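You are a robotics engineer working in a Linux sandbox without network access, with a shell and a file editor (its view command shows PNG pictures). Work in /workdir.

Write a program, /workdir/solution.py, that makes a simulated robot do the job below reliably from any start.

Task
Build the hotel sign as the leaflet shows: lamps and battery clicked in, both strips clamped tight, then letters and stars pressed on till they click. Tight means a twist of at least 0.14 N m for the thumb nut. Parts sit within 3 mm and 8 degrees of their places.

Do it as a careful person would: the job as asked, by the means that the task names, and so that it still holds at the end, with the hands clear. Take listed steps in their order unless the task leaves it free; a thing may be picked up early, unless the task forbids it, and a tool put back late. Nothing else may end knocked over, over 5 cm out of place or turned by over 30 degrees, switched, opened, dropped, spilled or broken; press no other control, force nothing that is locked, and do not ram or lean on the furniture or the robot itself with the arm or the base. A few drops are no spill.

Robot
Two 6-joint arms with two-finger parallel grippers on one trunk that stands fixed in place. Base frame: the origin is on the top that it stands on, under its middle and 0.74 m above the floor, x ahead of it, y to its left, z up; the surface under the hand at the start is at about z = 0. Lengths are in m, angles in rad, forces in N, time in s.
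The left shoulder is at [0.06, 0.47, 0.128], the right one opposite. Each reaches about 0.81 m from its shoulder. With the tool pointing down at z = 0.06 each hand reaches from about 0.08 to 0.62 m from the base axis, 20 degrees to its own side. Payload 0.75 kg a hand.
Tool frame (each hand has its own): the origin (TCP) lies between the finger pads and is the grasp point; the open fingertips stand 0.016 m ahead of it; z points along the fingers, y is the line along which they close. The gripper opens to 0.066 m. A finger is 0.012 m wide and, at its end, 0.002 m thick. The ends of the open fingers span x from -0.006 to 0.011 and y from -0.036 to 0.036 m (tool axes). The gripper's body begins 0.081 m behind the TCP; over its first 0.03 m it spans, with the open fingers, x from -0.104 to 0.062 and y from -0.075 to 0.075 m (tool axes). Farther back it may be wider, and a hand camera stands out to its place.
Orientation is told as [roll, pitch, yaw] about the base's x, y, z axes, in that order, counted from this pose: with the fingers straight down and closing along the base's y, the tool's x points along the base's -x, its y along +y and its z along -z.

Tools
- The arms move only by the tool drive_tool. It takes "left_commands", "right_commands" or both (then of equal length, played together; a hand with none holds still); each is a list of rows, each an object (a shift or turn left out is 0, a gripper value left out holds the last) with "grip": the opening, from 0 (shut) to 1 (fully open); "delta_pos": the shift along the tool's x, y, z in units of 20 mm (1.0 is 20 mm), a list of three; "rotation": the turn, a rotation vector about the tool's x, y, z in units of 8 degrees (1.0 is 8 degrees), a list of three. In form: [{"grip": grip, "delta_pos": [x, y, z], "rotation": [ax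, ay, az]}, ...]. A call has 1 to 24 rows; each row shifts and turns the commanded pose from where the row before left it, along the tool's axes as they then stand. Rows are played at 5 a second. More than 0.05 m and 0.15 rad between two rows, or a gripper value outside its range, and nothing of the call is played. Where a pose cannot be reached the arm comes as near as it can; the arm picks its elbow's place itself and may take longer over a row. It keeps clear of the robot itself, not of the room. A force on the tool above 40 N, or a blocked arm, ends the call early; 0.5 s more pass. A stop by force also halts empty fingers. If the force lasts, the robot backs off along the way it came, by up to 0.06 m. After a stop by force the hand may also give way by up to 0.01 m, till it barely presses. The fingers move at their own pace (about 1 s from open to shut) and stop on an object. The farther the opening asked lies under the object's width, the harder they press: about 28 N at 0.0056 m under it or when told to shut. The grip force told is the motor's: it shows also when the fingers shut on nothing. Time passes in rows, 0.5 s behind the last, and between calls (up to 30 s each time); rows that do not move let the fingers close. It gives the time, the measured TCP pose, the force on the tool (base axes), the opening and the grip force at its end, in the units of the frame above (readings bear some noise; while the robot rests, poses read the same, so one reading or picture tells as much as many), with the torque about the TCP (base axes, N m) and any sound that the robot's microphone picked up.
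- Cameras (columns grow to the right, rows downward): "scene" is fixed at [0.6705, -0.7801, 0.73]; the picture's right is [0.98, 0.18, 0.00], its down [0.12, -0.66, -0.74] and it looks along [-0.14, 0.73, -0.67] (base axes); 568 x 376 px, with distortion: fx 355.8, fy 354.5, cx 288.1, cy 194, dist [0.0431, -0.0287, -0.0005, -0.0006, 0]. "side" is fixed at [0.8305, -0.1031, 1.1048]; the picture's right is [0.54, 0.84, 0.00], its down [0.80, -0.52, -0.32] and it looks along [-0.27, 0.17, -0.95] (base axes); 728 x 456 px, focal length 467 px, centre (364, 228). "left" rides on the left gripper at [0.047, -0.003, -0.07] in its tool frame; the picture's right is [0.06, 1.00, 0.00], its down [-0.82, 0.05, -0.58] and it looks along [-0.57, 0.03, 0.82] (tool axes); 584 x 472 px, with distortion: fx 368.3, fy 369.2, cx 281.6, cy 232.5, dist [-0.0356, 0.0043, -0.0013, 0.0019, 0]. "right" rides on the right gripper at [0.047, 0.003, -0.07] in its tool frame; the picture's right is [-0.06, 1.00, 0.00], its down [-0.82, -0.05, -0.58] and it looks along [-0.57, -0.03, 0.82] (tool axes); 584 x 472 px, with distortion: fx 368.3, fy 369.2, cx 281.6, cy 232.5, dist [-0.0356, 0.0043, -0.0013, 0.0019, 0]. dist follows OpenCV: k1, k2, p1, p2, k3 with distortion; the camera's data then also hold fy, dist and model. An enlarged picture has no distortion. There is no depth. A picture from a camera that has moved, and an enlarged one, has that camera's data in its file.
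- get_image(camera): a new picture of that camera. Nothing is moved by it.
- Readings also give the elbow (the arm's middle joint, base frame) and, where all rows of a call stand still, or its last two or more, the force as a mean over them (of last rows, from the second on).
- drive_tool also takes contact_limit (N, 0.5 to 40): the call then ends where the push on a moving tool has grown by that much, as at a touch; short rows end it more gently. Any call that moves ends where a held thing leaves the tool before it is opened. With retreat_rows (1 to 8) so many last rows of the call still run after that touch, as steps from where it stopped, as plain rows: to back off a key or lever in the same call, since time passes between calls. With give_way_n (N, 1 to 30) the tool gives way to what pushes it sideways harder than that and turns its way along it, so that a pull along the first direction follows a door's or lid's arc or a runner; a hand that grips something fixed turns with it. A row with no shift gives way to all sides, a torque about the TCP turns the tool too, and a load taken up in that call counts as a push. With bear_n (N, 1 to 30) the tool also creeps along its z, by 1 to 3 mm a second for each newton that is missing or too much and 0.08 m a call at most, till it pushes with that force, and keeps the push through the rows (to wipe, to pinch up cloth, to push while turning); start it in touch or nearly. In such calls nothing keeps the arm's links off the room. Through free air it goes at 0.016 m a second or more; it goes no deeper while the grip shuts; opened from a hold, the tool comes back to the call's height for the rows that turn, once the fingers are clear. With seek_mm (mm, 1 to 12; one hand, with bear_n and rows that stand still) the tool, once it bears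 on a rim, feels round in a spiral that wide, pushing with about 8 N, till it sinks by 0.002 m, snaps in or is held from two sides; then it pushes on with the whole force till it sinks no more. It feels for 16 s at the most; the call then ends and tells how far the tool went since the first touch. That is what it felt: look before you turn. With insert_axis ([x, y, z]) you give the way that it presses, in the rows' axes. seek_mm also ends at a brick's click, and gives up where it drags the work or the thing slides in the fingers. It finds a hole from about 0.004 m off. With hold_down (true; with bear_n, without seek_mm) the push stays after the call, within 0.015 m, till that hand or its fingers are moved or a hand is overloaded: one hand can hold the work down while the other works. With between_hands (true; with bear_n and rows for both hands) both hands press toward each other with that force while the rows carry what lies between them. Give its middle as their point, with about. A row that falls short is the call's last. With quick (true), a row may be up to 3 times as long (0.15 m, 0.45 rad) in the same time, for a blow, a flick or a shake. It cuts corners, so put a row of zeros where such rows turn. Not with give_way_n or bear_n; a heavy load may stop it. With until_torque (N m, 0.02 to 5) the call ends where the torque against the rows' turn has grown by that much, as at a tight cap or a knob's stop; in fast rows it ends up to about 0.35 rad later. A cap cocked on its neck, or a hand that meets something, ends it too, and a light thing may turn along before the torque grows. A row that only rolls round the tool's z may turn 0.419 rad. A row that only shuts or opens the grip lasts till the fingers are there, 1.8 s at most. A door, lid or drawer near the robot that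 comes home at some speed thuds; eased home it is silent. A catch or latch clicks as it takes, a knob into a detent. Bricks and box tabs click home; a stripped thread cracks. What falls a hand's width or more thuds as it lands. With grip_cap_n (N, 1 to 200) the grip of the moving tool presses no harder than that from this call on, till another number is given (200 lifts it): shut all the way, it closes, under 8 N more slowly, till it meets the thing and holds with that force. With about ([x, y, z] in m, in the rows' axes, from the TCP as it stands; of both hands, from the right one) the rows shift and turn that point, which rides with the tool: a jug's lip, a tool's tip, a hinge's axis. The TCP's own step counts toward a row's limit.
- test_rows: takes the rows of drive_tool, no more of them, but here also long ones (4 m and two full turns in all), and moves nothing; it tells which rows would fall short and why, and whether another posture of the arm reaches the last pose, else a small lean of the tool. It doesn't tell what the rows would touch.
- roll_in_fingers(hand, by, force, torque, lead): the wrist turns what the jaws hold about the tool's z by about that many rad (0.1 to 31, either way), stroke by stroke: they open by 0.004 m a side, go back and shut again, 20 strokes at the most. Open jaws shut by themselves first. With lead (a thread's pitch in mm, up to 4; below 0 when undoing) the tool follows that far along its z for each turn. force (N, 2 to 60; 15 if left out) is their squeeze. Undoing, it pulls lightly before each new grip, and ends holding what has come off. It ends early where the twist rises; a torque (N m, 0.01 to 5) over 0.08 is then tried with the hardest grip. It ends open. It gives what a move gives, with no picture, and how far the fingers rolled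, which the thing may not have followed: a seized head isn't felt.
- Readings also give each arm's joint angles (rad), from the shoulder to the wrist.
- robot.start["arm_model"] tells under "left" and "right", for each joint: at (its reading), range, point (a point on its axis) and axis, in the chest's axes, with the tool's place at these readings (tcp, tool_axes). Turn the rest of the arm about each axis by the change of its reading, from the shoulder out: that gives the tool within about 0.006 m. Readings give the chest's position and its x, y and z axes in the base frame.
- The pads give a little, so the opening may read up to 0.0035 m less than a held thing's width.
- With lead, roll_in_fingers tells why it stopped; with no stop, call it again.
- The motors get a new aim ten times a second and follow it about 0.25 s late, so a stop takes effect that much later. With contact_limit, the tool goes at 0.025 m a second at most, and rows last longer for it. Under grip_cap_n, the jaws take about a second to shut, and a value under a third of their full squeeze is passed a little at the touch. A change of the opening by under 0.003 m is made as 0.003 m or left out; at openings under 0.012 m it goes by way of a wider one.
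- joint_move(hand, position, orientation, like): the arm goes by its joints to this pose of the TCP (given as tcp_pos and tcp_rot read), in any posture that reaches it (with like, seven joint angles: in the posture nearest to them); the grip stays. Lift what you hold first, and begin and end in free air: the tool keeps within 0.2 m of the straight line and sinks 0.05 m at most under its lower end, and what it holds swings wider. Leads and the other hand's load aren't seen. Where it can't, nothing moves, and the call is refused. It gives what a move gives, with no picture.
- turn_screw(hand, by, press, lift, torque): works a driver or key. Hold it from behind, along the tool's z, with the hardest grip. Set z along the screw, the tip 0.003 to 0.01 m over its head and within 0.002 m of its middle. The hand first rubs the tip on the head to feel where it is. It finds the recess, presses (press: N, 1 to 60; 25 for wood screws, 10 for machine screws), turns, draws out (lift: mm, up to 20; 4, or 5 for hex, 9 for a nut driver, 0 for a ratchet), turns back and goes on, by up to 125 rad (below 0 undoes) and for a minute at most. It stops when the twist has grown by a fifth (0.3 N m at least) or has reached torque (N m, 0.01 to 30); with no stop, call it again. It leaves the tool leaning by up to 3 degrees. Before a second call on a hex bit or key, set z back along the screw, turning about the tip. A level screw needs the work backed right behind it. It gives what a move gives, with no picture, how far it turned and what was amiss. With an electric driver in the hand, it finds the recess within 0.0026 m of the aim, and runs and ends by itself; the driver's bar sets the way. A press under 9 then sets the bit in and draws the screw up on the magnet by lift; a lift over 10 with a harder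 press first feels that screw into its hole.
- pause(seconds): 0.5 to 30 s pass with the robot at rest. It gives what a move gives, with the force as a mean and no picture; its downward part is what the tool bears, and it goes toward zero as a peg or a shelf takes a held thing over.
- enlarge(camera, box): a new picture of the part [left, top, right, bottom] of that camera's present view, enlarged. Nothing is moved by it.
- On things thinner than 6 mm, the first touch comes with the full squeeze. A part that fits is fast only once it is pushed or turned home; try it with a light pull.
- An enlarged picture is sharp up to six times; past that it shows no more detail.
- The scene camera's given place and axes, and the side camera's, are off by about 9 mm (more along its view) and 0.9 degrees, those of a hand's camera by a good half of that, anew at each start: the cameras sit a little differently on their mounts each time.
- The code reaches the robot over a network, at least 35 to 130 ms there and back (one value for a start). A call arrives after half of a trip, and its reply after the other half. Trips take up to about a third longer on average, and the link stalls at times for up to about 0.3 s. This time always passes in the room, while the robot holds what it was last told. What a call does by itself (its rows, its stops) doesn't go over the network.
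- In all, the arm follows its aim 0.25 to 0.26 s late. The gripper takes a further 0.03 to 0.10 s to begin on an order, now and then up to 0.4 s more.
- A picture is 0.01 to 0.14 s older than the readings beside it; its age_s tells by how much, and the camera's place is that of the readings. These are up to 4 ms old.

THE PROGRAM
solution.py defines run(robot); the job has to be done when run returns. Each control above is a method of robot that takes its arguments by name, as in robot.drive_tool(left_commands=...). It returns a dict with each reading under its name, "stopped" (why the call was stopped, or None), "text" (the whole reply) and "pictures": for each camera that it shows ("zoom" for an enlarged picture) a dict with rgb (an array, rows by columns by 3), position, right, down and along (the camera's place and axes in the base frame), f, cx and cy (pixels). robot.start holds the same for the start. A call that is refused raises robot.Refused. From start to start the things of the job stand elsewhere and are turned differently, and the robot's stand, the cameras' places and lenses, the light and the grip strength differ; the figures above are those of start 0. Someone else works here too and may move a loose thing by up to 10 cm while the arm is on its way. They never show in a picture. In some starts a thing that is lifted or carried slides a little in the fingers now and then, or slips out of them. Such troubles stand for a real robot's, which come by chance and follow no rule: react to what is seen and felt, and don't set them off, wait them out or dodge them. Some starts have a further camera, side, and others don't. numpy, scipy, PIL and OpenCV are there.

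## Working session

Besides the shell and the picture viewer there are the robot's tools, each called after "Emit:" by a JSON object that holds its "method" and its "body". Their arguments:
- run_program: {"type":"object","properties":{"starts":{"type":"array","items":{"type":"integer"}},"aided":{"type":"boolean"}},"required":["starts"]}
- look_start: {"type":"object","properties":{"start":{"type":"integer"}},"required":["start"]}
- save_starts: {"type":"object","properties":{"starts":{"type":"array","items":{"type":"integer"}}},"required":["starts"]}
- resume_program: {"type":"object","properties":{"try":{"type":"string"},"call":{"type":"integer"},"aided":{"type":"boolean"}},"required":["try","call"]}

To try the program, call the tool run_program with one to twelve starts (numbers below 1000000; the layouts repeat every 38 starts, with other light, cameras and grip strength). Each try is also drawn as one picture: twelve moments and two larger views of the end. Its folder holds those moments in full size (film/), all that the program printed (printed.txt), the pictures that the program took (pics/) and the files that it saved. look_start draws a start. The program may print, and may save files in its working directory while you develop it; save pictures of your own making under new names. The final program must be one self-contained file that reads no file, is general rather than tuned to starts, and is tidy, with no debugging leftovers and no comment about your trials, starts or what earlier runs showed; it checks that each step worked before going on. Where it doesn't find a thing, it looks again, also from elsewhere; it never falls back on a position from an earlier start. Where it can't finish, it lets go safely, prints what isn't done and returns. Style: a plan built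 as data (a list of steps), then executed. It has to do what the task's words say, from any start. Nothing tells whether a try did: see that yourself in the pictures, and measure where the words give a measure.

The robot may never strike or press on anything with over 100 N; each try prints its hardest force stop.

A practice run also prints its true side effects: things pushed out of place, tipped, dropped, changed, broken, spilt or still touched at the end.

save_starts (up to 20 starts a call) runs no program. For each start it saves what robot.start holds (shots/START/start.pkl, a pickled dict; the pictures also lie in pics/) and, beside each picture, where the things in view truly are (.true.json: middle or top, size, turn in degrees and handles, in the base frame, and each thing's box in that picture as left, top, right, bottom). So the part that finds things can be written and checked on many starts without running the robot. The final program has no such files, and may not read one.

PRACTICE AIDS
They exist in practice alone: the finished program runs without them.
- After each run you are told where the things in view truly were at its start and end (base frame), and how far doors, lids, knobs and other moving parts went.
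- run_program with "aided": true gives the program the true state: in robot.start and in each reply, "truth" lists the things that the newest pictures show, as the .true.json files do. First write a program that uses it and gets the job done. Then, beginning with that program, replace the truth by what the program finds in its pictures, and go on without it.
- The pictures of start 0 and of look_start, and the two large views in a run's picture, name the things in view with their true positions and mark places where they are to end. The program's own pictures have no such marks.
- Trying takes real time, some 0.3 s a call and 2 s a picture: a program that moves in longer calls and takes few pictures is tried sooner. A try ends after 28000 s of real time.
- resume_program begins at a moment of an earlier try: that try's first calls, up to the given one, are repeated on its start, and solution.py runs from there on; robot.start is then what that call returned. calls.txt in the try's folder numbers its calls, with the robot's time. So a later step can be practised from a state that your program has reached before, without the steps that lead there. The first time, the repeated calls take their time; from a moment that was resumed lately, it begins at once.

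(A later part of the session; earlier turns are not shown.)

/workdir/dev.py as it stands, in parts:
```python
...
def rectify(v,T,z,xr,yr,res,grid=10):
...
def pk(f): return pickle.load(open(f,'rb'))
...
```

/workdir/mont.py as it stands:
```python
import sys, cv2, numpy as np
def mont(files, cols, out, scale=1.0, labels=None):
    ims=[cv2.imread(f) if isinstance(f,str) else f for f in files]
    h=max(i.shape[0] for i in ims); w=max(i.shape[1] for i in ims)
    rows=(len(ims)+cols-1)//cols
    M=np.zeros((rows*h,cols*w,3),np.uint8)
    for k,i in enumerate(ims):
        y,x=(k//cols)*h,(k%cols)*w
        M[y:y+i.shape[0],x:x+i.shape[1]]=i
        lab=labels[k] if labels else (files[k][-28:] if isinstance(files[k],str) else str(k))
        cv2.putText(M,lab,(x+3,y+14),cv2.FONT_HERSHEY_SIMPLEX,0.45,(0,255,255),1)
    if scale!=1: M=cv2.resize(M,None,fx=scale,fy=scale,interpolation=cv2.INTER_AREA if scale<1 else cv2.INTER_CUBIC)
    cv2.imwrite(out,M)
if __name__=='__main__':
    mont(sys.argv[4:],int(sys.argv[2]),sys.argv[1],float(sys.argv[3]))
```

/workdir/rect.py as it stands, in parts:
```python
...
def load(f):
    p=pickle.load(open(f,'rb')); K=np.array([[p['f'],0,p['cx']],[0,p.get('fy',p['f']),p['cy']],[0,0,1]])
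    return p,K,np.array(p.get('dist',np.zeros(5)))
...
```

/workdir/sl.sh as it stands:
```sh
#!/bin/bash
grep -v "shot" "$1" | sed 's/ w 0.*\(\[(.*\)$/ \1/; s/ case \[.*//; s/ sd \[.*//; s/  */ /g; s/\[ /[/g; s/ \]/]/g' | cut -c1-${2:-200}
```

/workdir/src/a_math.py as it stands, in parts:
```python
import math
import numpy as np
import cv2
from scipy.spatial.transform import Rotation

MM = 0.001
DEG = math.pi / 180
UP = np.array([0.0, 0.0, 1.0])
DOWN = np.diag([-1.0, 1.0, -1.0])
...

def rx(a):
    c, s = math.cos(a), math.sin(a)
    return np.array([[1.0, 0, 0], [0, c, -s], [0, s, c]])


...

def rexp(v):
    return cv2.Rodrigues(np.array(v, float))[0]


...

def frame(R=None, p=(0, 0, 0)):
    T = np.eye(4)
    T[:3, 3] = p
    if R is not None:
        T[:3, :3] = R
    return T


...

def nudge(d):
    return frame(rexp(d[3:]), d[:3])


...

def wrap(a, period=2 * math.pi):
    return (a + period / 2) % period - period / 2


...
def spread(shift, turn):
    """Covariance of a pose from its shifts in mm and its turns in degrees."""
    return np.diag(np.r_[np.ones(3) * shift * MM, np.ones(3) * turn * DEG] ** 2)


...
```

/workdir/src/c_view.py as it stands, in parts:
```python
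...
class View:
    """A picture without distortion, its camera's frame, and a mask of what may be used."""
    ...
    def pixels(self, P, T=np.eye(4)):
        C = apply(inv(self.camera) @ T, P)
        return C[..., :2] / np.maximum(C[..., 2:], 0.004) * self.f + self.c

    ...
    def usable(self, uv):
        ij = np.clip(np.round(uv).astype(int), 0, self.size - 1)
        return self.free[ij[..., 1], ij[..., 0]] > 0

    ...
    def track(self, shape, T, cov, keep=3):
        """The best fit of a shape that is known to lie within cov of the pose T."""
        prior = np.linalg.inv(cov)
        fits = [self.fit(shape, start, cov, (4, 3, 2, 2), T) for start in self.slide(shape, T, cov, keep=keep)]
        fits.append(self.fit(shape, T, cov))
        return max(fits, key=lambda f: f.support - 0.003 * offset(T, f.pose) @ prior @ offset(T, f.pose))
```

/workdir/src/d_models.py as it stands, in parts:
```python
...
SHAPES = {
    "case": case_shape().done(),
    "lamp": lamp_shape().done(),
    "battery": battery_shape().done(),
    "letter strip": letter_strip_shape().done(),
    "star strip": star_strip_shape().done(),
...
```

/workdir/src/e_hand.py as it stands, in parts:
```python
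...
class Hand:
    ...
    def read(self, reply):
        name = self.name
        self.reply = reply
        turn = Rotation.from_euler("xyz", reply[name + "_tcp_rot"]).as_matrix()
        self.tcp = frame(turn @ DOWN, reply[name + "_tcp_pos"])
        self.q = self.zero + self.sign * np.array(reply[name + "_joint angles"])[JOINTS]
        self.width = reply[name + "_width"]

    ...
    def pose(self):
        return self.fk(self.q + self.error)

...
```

View /workdir/tmp/m.png

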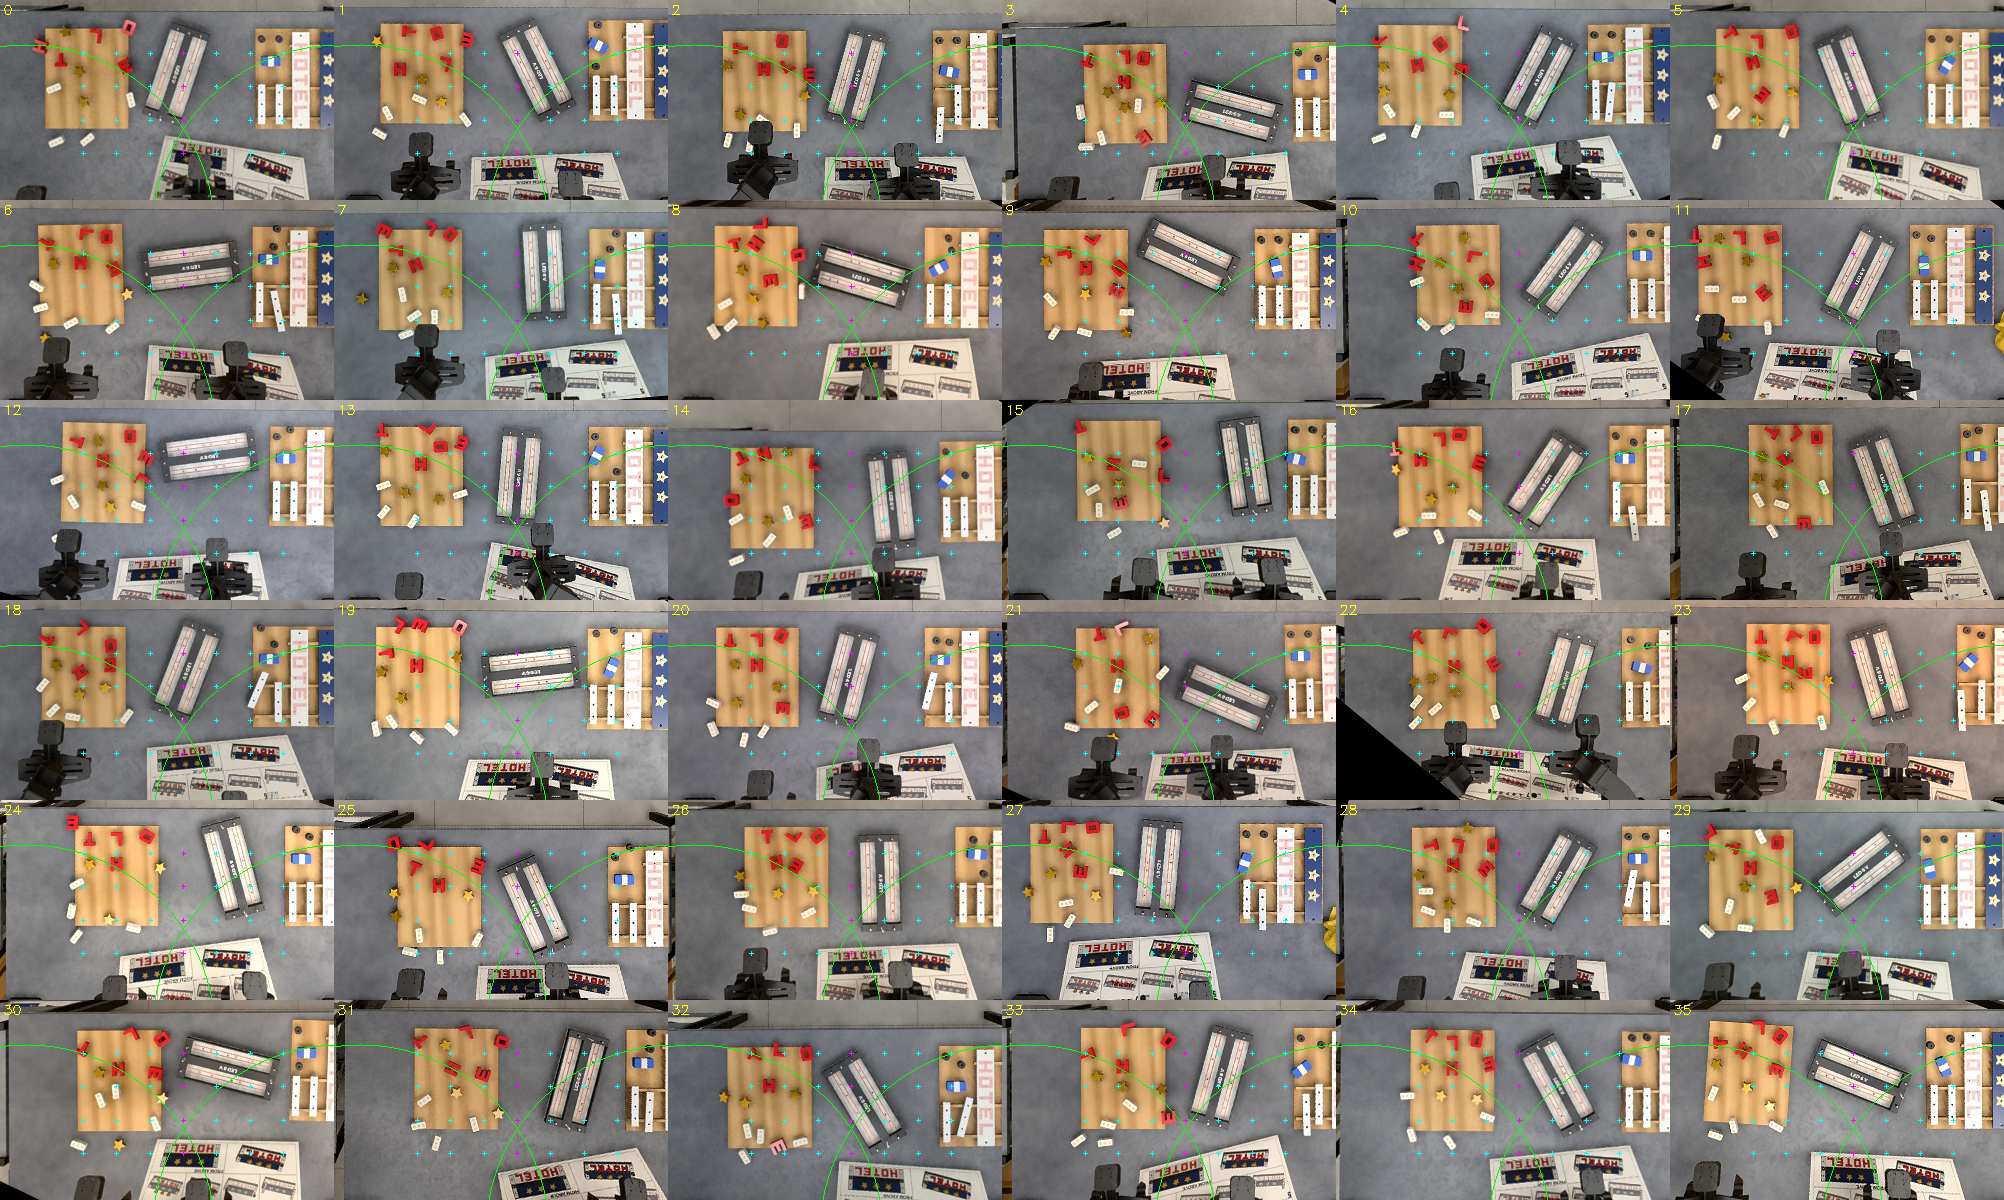

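```bash
cd /workdir && ./sl.sh runs/015_start3/log.txt 190 | sed -n '1,75p'; python3 - <<'E'
import pickle,numpy as np
np.set_printoptions(precision=3,suppress=True,linewidth=200)
d=pickle.load(open('runs/015_start3/stiff.pkl','rb'))
A=np.array([x[0] for x in d]);B=np.array([x[1] for x in d])
for j in range(6):
    p=np.polyfit(A[:,j],B[:,j],1); print(j,p,np.std(B[:,j]-np.polyval(p,A[:,j])),A[:,j].min(),A[:,j].max())
E
```

```text
l jump t 2.0 tip [350.8 449.2 151.1] dq [802 -319 718 4 -410 801] lag [4 -28 2 -3 -4 5] F [7.0, -0.6, 2.3] w 0.066 0.1 
r jump t 3.5 tip [400.8 -146.3 141.5] dq [-143 115 26 0 -174 -897] lag [-3 -2 -2 -1 -2 -6] F [1.3, 1.9, 2.5] w 0.066 0.1 
 case sup 0.87 raw [414.1 -125.3 0.7 -105.3 3.2] -> [421.9 -129.3 0. -103.8 0.1] sur 1.4 err [1.2 -0.1 0.4 -3.1 -0.8 -0.]
r jump t 5.4 tip [424.2 -158.2 110.6] dq [-64 48 24 49 -58 -946] lag [-3 -6 0 3 -5 -2] F [0.2, 0.0, 2.7] w 0.066 0.1 
 case sup 0.89 raw [423. -129.6 0.8 -103.9 0.7] -> [422.9 -129.7 -0.1 -103.7 0.3] sur 2.2 err [1.5 -0.2 0.6 -3.5 -1. 0.1]
r jump t 8.0 tip [393.7 -127.5 107.8] dq [71 3 2 10 2 1871] lag [4 -7 -8 0 -2 7] F [-8.0, -6.9, -3.0] w 0.066 0.0 
 case sup 0.93 raw [422.8 -128.7 -0. -103.7 0.1] -> [423.1 -129.7 0. -104.2 0.1] sur 0.2 err [1.4 -0.2 0.7 -3.5 -1.1 0.5]
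r jump t 10.0 tip [357.3 -190.1 68.2] dq [-36 -325 646 2 -562 -939] lag [-2 -35 3 0 -6 -6] F [5.1, 6.3, -0.7] w 0.066 0.0 
 case sup 0.89 raw [421.5 -130.1 -0.5 -104.3 0.4] -> [424.5 -128.8 -0. -105.3 0.1] sur 0.9 err [1.4 0.3 -0.1 -3.4 -0.7 1.6]
r play t 11.2 tip [358.8 -188.5 87.2] dq [0 -36 -18 0 43 -7] lag [-2 -33 -20 0 13 1] F [-0.7, -0.1, -5.2] w 0.066 0.0 
r jump t 12.7 tip [423.1 -129. 66.] dq [-6 461 -652 -2 444 726] lag [-2 -6 -14 0 3 9] F [-8.0, -7.1, -1.9] w 0.066 0.0 
r play t 14.3 tip [423.4 -128.7 66.6] dq [0 1 -4 0 3 7] lag [-2 -7 -10 0 0 2] F [-1.6, -0.4, 1.2] w 0.0 23.0 
r play t 15.3 tip [423.6 -129.1 22.7] dq [-1 54 59 0 -103 0] lag [-3 -2 -3 -1 -3 5] F [1.2, 0.9, 7.8] w 0.0 22.8 
r play t 16.9 tip [423.1 -129.6 21.5] dq [0 -1 6 0 -5 0] lag [-2 14 2 -3 1 -3] F [5.6, 4.6, 16.8] w 0.0 22.6 
r play t 18.6 tip [423.4 -129.3 21.5] dq [0 0 0 0 -2 2] lag [-2 32 14 -4 -3 -5] F [-2.5, -0.5, 24.5] w 0.0 22.4 
r play t 20.0 tip [423.6 -129.2 22.5] dq [0 -2 0 0 0 -2] lag [2 53 20 -5 -5 -1] F [2.0, 1.6, 36.5] w 0.0 22.9 
r play t 23.6 tip [423.8 -129.3 22.2] dq [-2 0 0 4 0 -3] lag [0 -22 -4 0 0 0] F [4.6, 4.4, 5.0] [('stops so far', '1, the hardest at 42 N')]
r play t 28.1 tip [420.5 -123.7 22.] dq [1 2 0 -2 -2 1] lag [0 -22 -4 0 0 0] F [4.3, 3.9, 4.7] [('stops so far', '2, the hardest at 45 N')]
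r play t 32.7 tip [421.9 -125.8 22.5] dq [0 -2 2 0 0 3] lag [0 -22 -4 0 0 0] F [2.6, 3.1, 2.7] [('stops so far', '3, the hardest at 47 N')]
r play t 36.0 tip [416.4 -123.2 26.9] dq [0 0 -6 0 8 0] lag [0 -25 2 0 -8 0] F [-4.2, -1.7, -0.8] [('stops so far', '3, the hardest at 47 N')]
r play t 37.2 tip [417.2 -122.8 82.7] dq [0 -44 -116 -1 168 3] lag [0 -54 -2 1 1 -3] F [-0.9, 0.8, -5.1] [('stops so far', '3, the hardest at 47 N')]
 case sup 0.94 raw [424.1 -128.7 -0.6 -105.2 0.2] -> [424.3 -128.8 -0. -105.1 0.1] sur 0.2 err [1.3 0.2 -0.1 -3.3 -0.7 1.4]
PART letter strip 0 0 1.2168705242257318
r jump t 39.4 tip [479.8 -441.5 80.7] dq [-698 -258 426 1 -171 -762] lag [-3 -38 1 0 -5 -5] F [9.7, -0.3, 0.9] [('stops so far', '3, the hardest at 47 N')]
r play t 40.2 tip [479.2 -441.6 81.] dq [0 -2 2 0 0 -2] lag [-3 -36 -1 0 -5 -3] F [10.2, 1.6, 0.7] [('stops so far', '3, the hardest at 47 N')]
 letter strip sup 0.98 614 [481.4 -443.2 16. -179.6 0.4]
r play t 41.6 tip [480.5 -443.2 45.6] dq [-4 40 66 0 -119 -11] lag [-2 -1 3 -1 -11 -3] F [2.0, 0.5, 3.6] [('stops so far', '3, the hardest at 47 N')]
 letter strip sup 0.96 619 [481.9 -443.7 15.7 -179.7 0.4]
r play t 42.6 tip [480.5 -443.7 17.2] dq [-2 45 35 2 -78 -7] lag [-1 1 2 -3 -12 5] F [2.2, 0.4, 3.2] [('stops so far', '3, the hardest at 47 N')]
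r play t 44.4 tip [480.8 -444.5 15.] dq [-1 2 5 -2 -11 4] lag [0 -1 -3 -1 -1 1] F [-0.8, 0.1, 4.5] [('stops so far', '3, the hardest at 47 N')]
r play t 45.6 tip [478.5 -444.8 74.] dq [0 -89 -78 -1 171 3] lag [0 -38 -19 0 6 -2] F [0.1, -0.3, -5.8] [('stops so far', '3, the hardest at 47 N')]
 letter strip sup 0.89 614 [479.5 -444.8 74.7 -179.9 0.2]
 in hand [-0.9 -0. 0.8 -0.2 0.3 -0.1]
r play t 46.6 tip [476.7 -444.9 83.7] dq [0 -15 -12 0 30 0] lag [0 -37 -18 0 7 -2] F [-0.2, 0.1, -5.6] [('stops so far', '3, the hardest at 47 N')]
r jump t 48.3 tip [389.9 -122.3 87.2] dq [759 188 -308 -7 106 -539] lag [1 -4 -19 1 9 -4] F [-7.9, -7.7, -2.0] [('stops so far', '3, the hardest at 47 N')]
r play t 49.3 tip [390.2 -121.2 53.8] dq [2 47 37 -2 -68 -2] lag [1 -6 3 5 -6 -4] F [1.6, 1.2, 2.6] [('stops so far', '3, the hardest at 47 N')]
 both sup 0.89 0.83 rel [1.4 -0.7 32.3 -0.3 -0.5 -0.] K [3.1 0. 14.7]
r play t 50.5 tip [389.9 -121.3 37.5] dq [0 16 28 -2 -49 -5] lag [2 -6 -2 -1 -2 1] F [1.6, 0.8, 2.2] [('stops so far', '3, the hardest at 47 N')]
r play t 51.4 tip [390.2 -121.6 36.5] dq [0 2 0 -2 -1 0] lag [2 -8 -2 1 -1 1] F [0.7, 1.2, 2.1] [('stops so far', '3, the hardest at 47 N')]
 both sup 0.90 0.76 rel [1.4 -0. 16. 0.1 -0.2 0.5] K [3.1 0. 14.7]
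r play t 52.8 tip [389.7 -120.5 37.] dq [0 0 0 4 -2 12] lag [0 -21 -16 3 1 2] F [-0.6, -1.4, -0.8] [('stops so far', '3, the hardest at 47 N')]
 enc [0.6 -0.6 16. -0. 0. -0.2]
r play t 53.8 tip [389.7 -120.5 38.4] dq [0 0 -5 0 7 -7] lag [0 -21 -14 -1 2 0] F [-5.0, -5.1, -2.9] [('stops so far', '3, the hardest at 47 N')]
 enc [0.6 -0.5 17.4 -0.1 -0.1 0.2]
r play t 54.8 tip [391. -119. 38.4] dq [0 0 0 0 -9 6] lag [0 -21 -3 -2 -1 2] F [2.5, 2.1, -0.6] [('stops so far', '3, the hardest at 47 N')]
 enc [-1.1 0.4 17.4 0.2 0.4 -0.2]
r play t 55.8 tip [391.3 -118.7 34.8] dq [0 -9 28 0 -40 0] lag [0 -12 9 -4 -15 -6] F [3.1, 4.3, 13.2] [('stops so far', '3, the hardest at 47 N')]
 enc [-1.6 0.5 13.9 0.7 1.4 -0.2]
 both sup 0.90 0.77 rel [-0.9 1. 13.9 0.7 0.2 -0.2] K [3.1 0. 14.6]
r play t 57.2 tip [390. -120.1 34.8] dq [0 0 0 0 9 -7] lag [0 -21 -12 2 6 -2] F [-2.8, -2.7, -3.7] [('stops so far', '3, the hardest at 47 N')]
 enc [0.8 0.1 13.9 0.4 -0.2 0.2]
r play t 58.2 tip [389.8 -120.3 38.8] dq [0 0 -14 0 22 10] lag [0 -21 -9 4 -2 -4] F [-5.2, -6.0, -1.9] [('stops so far', '3, the hardest at 47 N')]
 enc [1. -0. 17.8 0.2 -0.6 -0.3]
r play t 59.2 tip [390.2 -118.5 38.8] dq [0 0 0 5 -7 -10] lag [0 -21 3 2 -10 -3] F [4.5, 3.4, 2.5] [('stops so far', '3, the hardest at 47 N')]
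 enc [-0.8 -0.2 17.8 0.2 -0.2 0.1]
r play t 60.3 tip [389.2 -119.6 35.9] dq [0 0 10 0 -8 0] lag [0 -21 -4 -4 -3 5] F [3.9, 4.3, 1.7] [('stops so far', '3, the hardest at 47 N')]
 enc [0.5 -0.9 15. 0.1 -0.3 0.1]
r play t 61.3 tip [389.9 -120.2 27.6] dq [0 0 30 -5 -46 5] lag [0 -21 -2 -2 -9 3] F [3.4, 3.2, 1.6] [('stops so far', '3, the hardest at 47 N')]
 enc [0.9 0. 6.6 0.8 0.4 -0.]
 both sup 0.90 0.78 rel [1.4 0.3 6.9 0.8 0.8 -0.] K [3.1 0. 14.6]
 ENTERED after 2
r play t 62.5 tip [390. -120.1 22.9] dq [-2 16 -11 5 9 -5] lag [-1 2 -21 4 14 -2] F [-6.9, -8.2, 1.8] [('stops so far', '3, the hardest at 47 N')]
 both sup 0.89 0.79 rel [1.6 -0.5 1.8 0.2 0.1 0.2] K [3.1 0. 14.6]
r play t 63.8 tip [389.4 -120.2 22.3] dq [0 3 -3 2 5 1] lag [-1 -1 -18 2 9 -3] F [-7.7, -7.4, 0.8] [('stops so far', '3, the hardest at 47 N')]
r play t 65.0 tip [389.1 -120.5 77.6] dq [0 -59 -94 0 159 -1] lag [-1 -45 -15 2 10 -2] F [-1.6, -0.1, -4.7] [('stops so far', '3, the hardest at 47 N')]
 letter strip sup 0.97 599 [390.8 -119.5 22.8 -105.3 0.3]
PART star strip 0 0 1.0248263283786558
r jump t 68.8 tip [481.4 -523.1 80.7] dq [-946 -198 303 0 -91 3489] lag [-5 -39 4 0 -3 8] F [8.4, -1.0, -1.7] [('stops so far', '3, the hardest at 47 N')]
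r play t 69.8 tip [480.8 -523.9 80.8] dq [-2 -5 7 0 -7 5] lag [-3 -34 -3 0 4 3] F [10.5, -1.7, 0.6] [('stops so far', '3, the hardest at 47 N')]
 star strip sup 0.95 425 [482.8 -523.8 14.9 -179.7 0.5]
r play t 71.0 tip [482. -523.6 43.4] dq [2 49 61 -2 -115 5] lag [1 0 1 2 -7 -1] F [1.5, -0.6, 3.3] [('stops so far', '3, the hardest at 47 N')]
 star strip sup 0.93 430 [482. -524.9 14.8 -179.7 0.4]
r play t 72.0 tip [480.8 -522.6 15.9] dq [0 39 42 4 -82 -10] lag [-6 4 -2 0 -7 1] F [2.3, 0.5, 2.5] [('stops so far', '3, the hardest at 47 N')]
r play t 73.7 tip [480. -523.2 13.6] dq [-2 3 4 1 -5 5] lag [-4 1 -6 -1 -2 -4] F [2.8, -1.3, 9.1] [('stops so far', '3, the hardest at 47 N')]
r play t 75.0 tip [478.7 -524.1 75.1] dq [-2 -96 -79 -1 171 0] lag [-2 -34 -17 0 7 -4] F [-0.7, 0.4, -5.7] [('stops so far', '3, the hardest at 47 N')]
0 [-72.567   0.004] 0.12433441485694925 -0.004900369295665952 0.005648000541617071
1 [-185.541   -6.586] 4.366053269992524 -0.024460240193267535 0.05347248720563591
2 [-224.631   -2.861] 3.9920985744045288 -0.0040000000000000036 0.02041914186431204
3 [-7.358 -0.005] 0.1179027504450527 -0.004597195798161521 0.006329269410993724
4 [-144.429   -0.464] 0.48988335717020215 -0.018885982981561744 0.0032198868375952205
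5 [-7.456 -0.037] 0.02316104894656902 -0.008770790447145127 0.009837281819722099
```

```bash
cd /workdir && cp -r src src_old && python3 - <<'E'
s=open('src/a_math.py').read()
a=s.index('def rx(a):'); b=s.index('def rexp(v):')
s=s[:a]+'''def about(axis, angle):
    R, i, j = np.zeros(np.shape(angle) + (3, 3)), (axis + 1) % 3, (axis + 2) % 3
    c, s = np.cos(angle), np.sin(angle)
    R[..., axis, axis], R[..., i, i], R[..., j, j], R[..., j, i], R[..., i, j] = 1, c, c, s, -s
    return R


rx, ry, rz = (partial(about, axis) for axis in range(3))


'''+s[b:]
a=s.index('def frame('); b=s.index('def nudge(')
s=s[:a]+'''def stack(*parts):
    return np.stack(np.broadcast_arrays(*parts), -1)


def every(*values):
    """All combinations of these values, as one flat array for each."""
    return [a.ravel() for a in np.meshgrid(*values, indexing="ij")]


def frame(R=np.eye(3), p=(0, 0, 0)):
    T = np.zeros(np.broadcast_shapes(R.shape[:-2], np.shape(p)[:-1]) + (4, 4))
    T[..., :3, :3], T[..., :3, 3], T[..., 3, 3] = R, p, 1
    return T


def flat(x, y, z=0.0, yaw=0.0):
    return frame(rz(yaw), stack(x, y, z))


def inv(T):
    R = np.swapaxes(T[..., :3, :3], -1, -2)
    return frame(R, -(R @ T[..., :3, 3:])[..., 0])


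def apply(T, P):
    if T.ndim == 2:
        return np.asarray(P, float) @ T[:3, :3].T + T[:3, 3]
    return np.asarray(P, float) @ np.swapaxes(T[..., :3, :3], -1, -2) + T[..., None, :3, 3]


def shifted(T, d):
    return frame(T[..., :3, :3], T[..., :3, 3] + d)


'''+s[b:]
s=s.replace('import math\n','import math\nfrom functools import partial\n\n').replace('DEG = math.pi / 180','DEG = math.pi / 180\nTURN = 2 * math.pi').replace('period=2 * math.pi','period=TURN')
open('src/a_math.py','w').write(s)
E
python3 - <<'E'
exec(open('/workdir/dev.py').read())
import glob
print(sorted(glob.glob('/workdir/runs/007_start3/*.pkl')))
E
```

```text
['/workdir/runs/007_start3/all_0.pkl', '/workdir/runs/007_start3/all_1.pkl', '/workdir/runs/007_start3/bar_0.pkl', '/workdir/runs/007_start3/bar_1.pkl', '/workdir/runs/007_start3/bar_2.pkl', '/workdir/runs/007_start3/bat_0.pkl', '/workdir/runs/007_start3/bat_1.pkl', '/workdir/runs/007_start3/bat_2.pkl', '/workdir/runs/007_start3/case_0.pkl', '/workdir/runs/007_start3/case_1.pkl', '/workdir/runs/007_start3/case_2.pkl', '/workdir/runs/007_start3/case_3.pkl', '/workdir/runs/007_start3/case_4.pkl', '/workdir/runs/007_start3/case_5.pkl', '/workdir/runs/007_start3/case_6.pkl', '/workdir/runs/007_start3/case_7.pkl', '/workdir/runs/007_start3/case_8.pkl', '/workdir/runs/007_start3/case_9.pkl', '/workdir/runs/007_start3/e_0.pkl', '/workdir/runs/007_start3/e_1.pkl', '/workdir/runs/007_start3/e_2.pkl', '/workdir/runs/007_start3/h_0.pkl', '/workdir/runs/007_start3/h_1.pkl', '/workdir/runs/007_start3/h_2.pkl', '/workdir/runs/007_start3/l_0.pkl', '/workdir/runs/007_start3/l_1.pkl', '/workdir/runs/007_start3/l_2.pkl', '/workdir/runs/007_start3/lamp_0.pkl', '/workdir/runs/007_start3/lamp_1.pkl', '/workdir/runs/007_start3/lamp_2.pkl', '/workdir/runs/007_start3/ls_0.pkl',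 '/workdir/runs/007_start3/ls_1.pkl', '/workdir/runs/007_start3/ls_2.pkl', '/workdir/runs/007_start3/ls_3.pkl', '/workdir/runs/007_start3/ls_4.pkl', '/workdir/runs/007_start3/ls_5.pkl', '/workdir/runs/007_start3/ls_6.pkl', '/workdir/runs/007_start3/ls_7.pkl', '/workdir/runs/007_start3/ls_8.pkl', '/workdir/runs/007_start3/nut_0.pkl', '/workdir/runs/007_start3/nut_1.pkl', '/workdir/runs/007_start3/o_2.pkl', '/workdir/runs/007_start3/s_0.pkl', '/workdir/runs/007_start3/s_1.pkl', '/workdir/runs/007_start3/s_2.pkl', '/workdir/runs/007_start3/ss_0.pkl', '/workdir/runs/007_start3/ss_1.pkl', '/workdir/runs/007_start3/ss_2.pkl', '/workdir/runs/007_start3/t_0.pkl', '/workdir/runs/007_start3/t_1.pkl']
```

```bash
cd /workdir && cat > tmp/pegs.py <<'E'
exec(open('/workdir/dev.py').read())
ims=[]
for i in range(9):
    d=pk(f'runs/007_start3/ls_{i}.pkl')
    if i==0: print(type(d), d.keys() if isinstance(d,dict) else len(d))
E
python3 tmp/pegs.py; ls tmp | head -50
```

```text
<class 'dict'> dict_keys(['position', 'right', 'down', 'along', 'f', 'cx', 'cy', 'fy', 'dist', 'model', 'age_s', 'rgb', 'tcp', 'width', 'hand', 'truth'])
case_poses.pkl
f.py
k.py
lay2.py
m.png
m2.png
pegs.py
r.py
strip_poses.pkl
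```

```bash
cd /workdir && cat > tmp/pegs.py <<'E'
exec(open('/workdir/dev.py').read())
ims=[]
for i in range(9):
    d=pk(f'runs/007_start3/ls_{i}.pkl'); v=View(d)
    t=[t for t in d['truth'] if t['name']=='letter strip']
    T=flat(0.482,-0.444,0.016,math.pi)
    f=v.track(SHAPES['letter strip'],T,spread((10,10,6),(4,4,4)))
    print(i,f.support,f.pose[:3,3],apply(inv(f.pose),v.camera[:3,3]))
    if f.support>0.7 and v.usable(v.pixels(np.array([[0.07,0,0.012]]),f.pose))[0]: ims.append(rectify(v,f.pose,12,(22,116),(-26,26),0.14,10))
mont(ims,3,'tmp/m.png')
E
python3 tmp/pegs.py
```

```text
0 0.9804550916148439 [ 0.47 -0.42  0.02] [ 0.16 -0.    0.25]
1 0.9907818045212929 [ 0.48 -0.44  0.02] [-0.04  0.01  0.31]
2 0.5718791629129846 [ 0.48 -0.45  0.02] [-0.    0.08  0.14]
3 0.7196419838979721 [ 0.47 -0.45  0.02] [-0.09  0.08  0.13]
4 0.6563765655423958 [ 0.48 -0.45  0.02] [0.09 0.08 0.12]
5 0.9899479754067574 [ 0.48 -0.45  0.02] [0.07 0.   0.15]
6 0.9866777999042079 [ 0.48 -0.45  0.02] [-0.01  0.    0.16]
7 0.985158511076487 [ 0.48 -0.45  0.02] [-0.1  -0.    0.16]
8 0.9701139311253872 [ 0.47 -0.43  0.02] [-0.01 -0.01  0.13]
```

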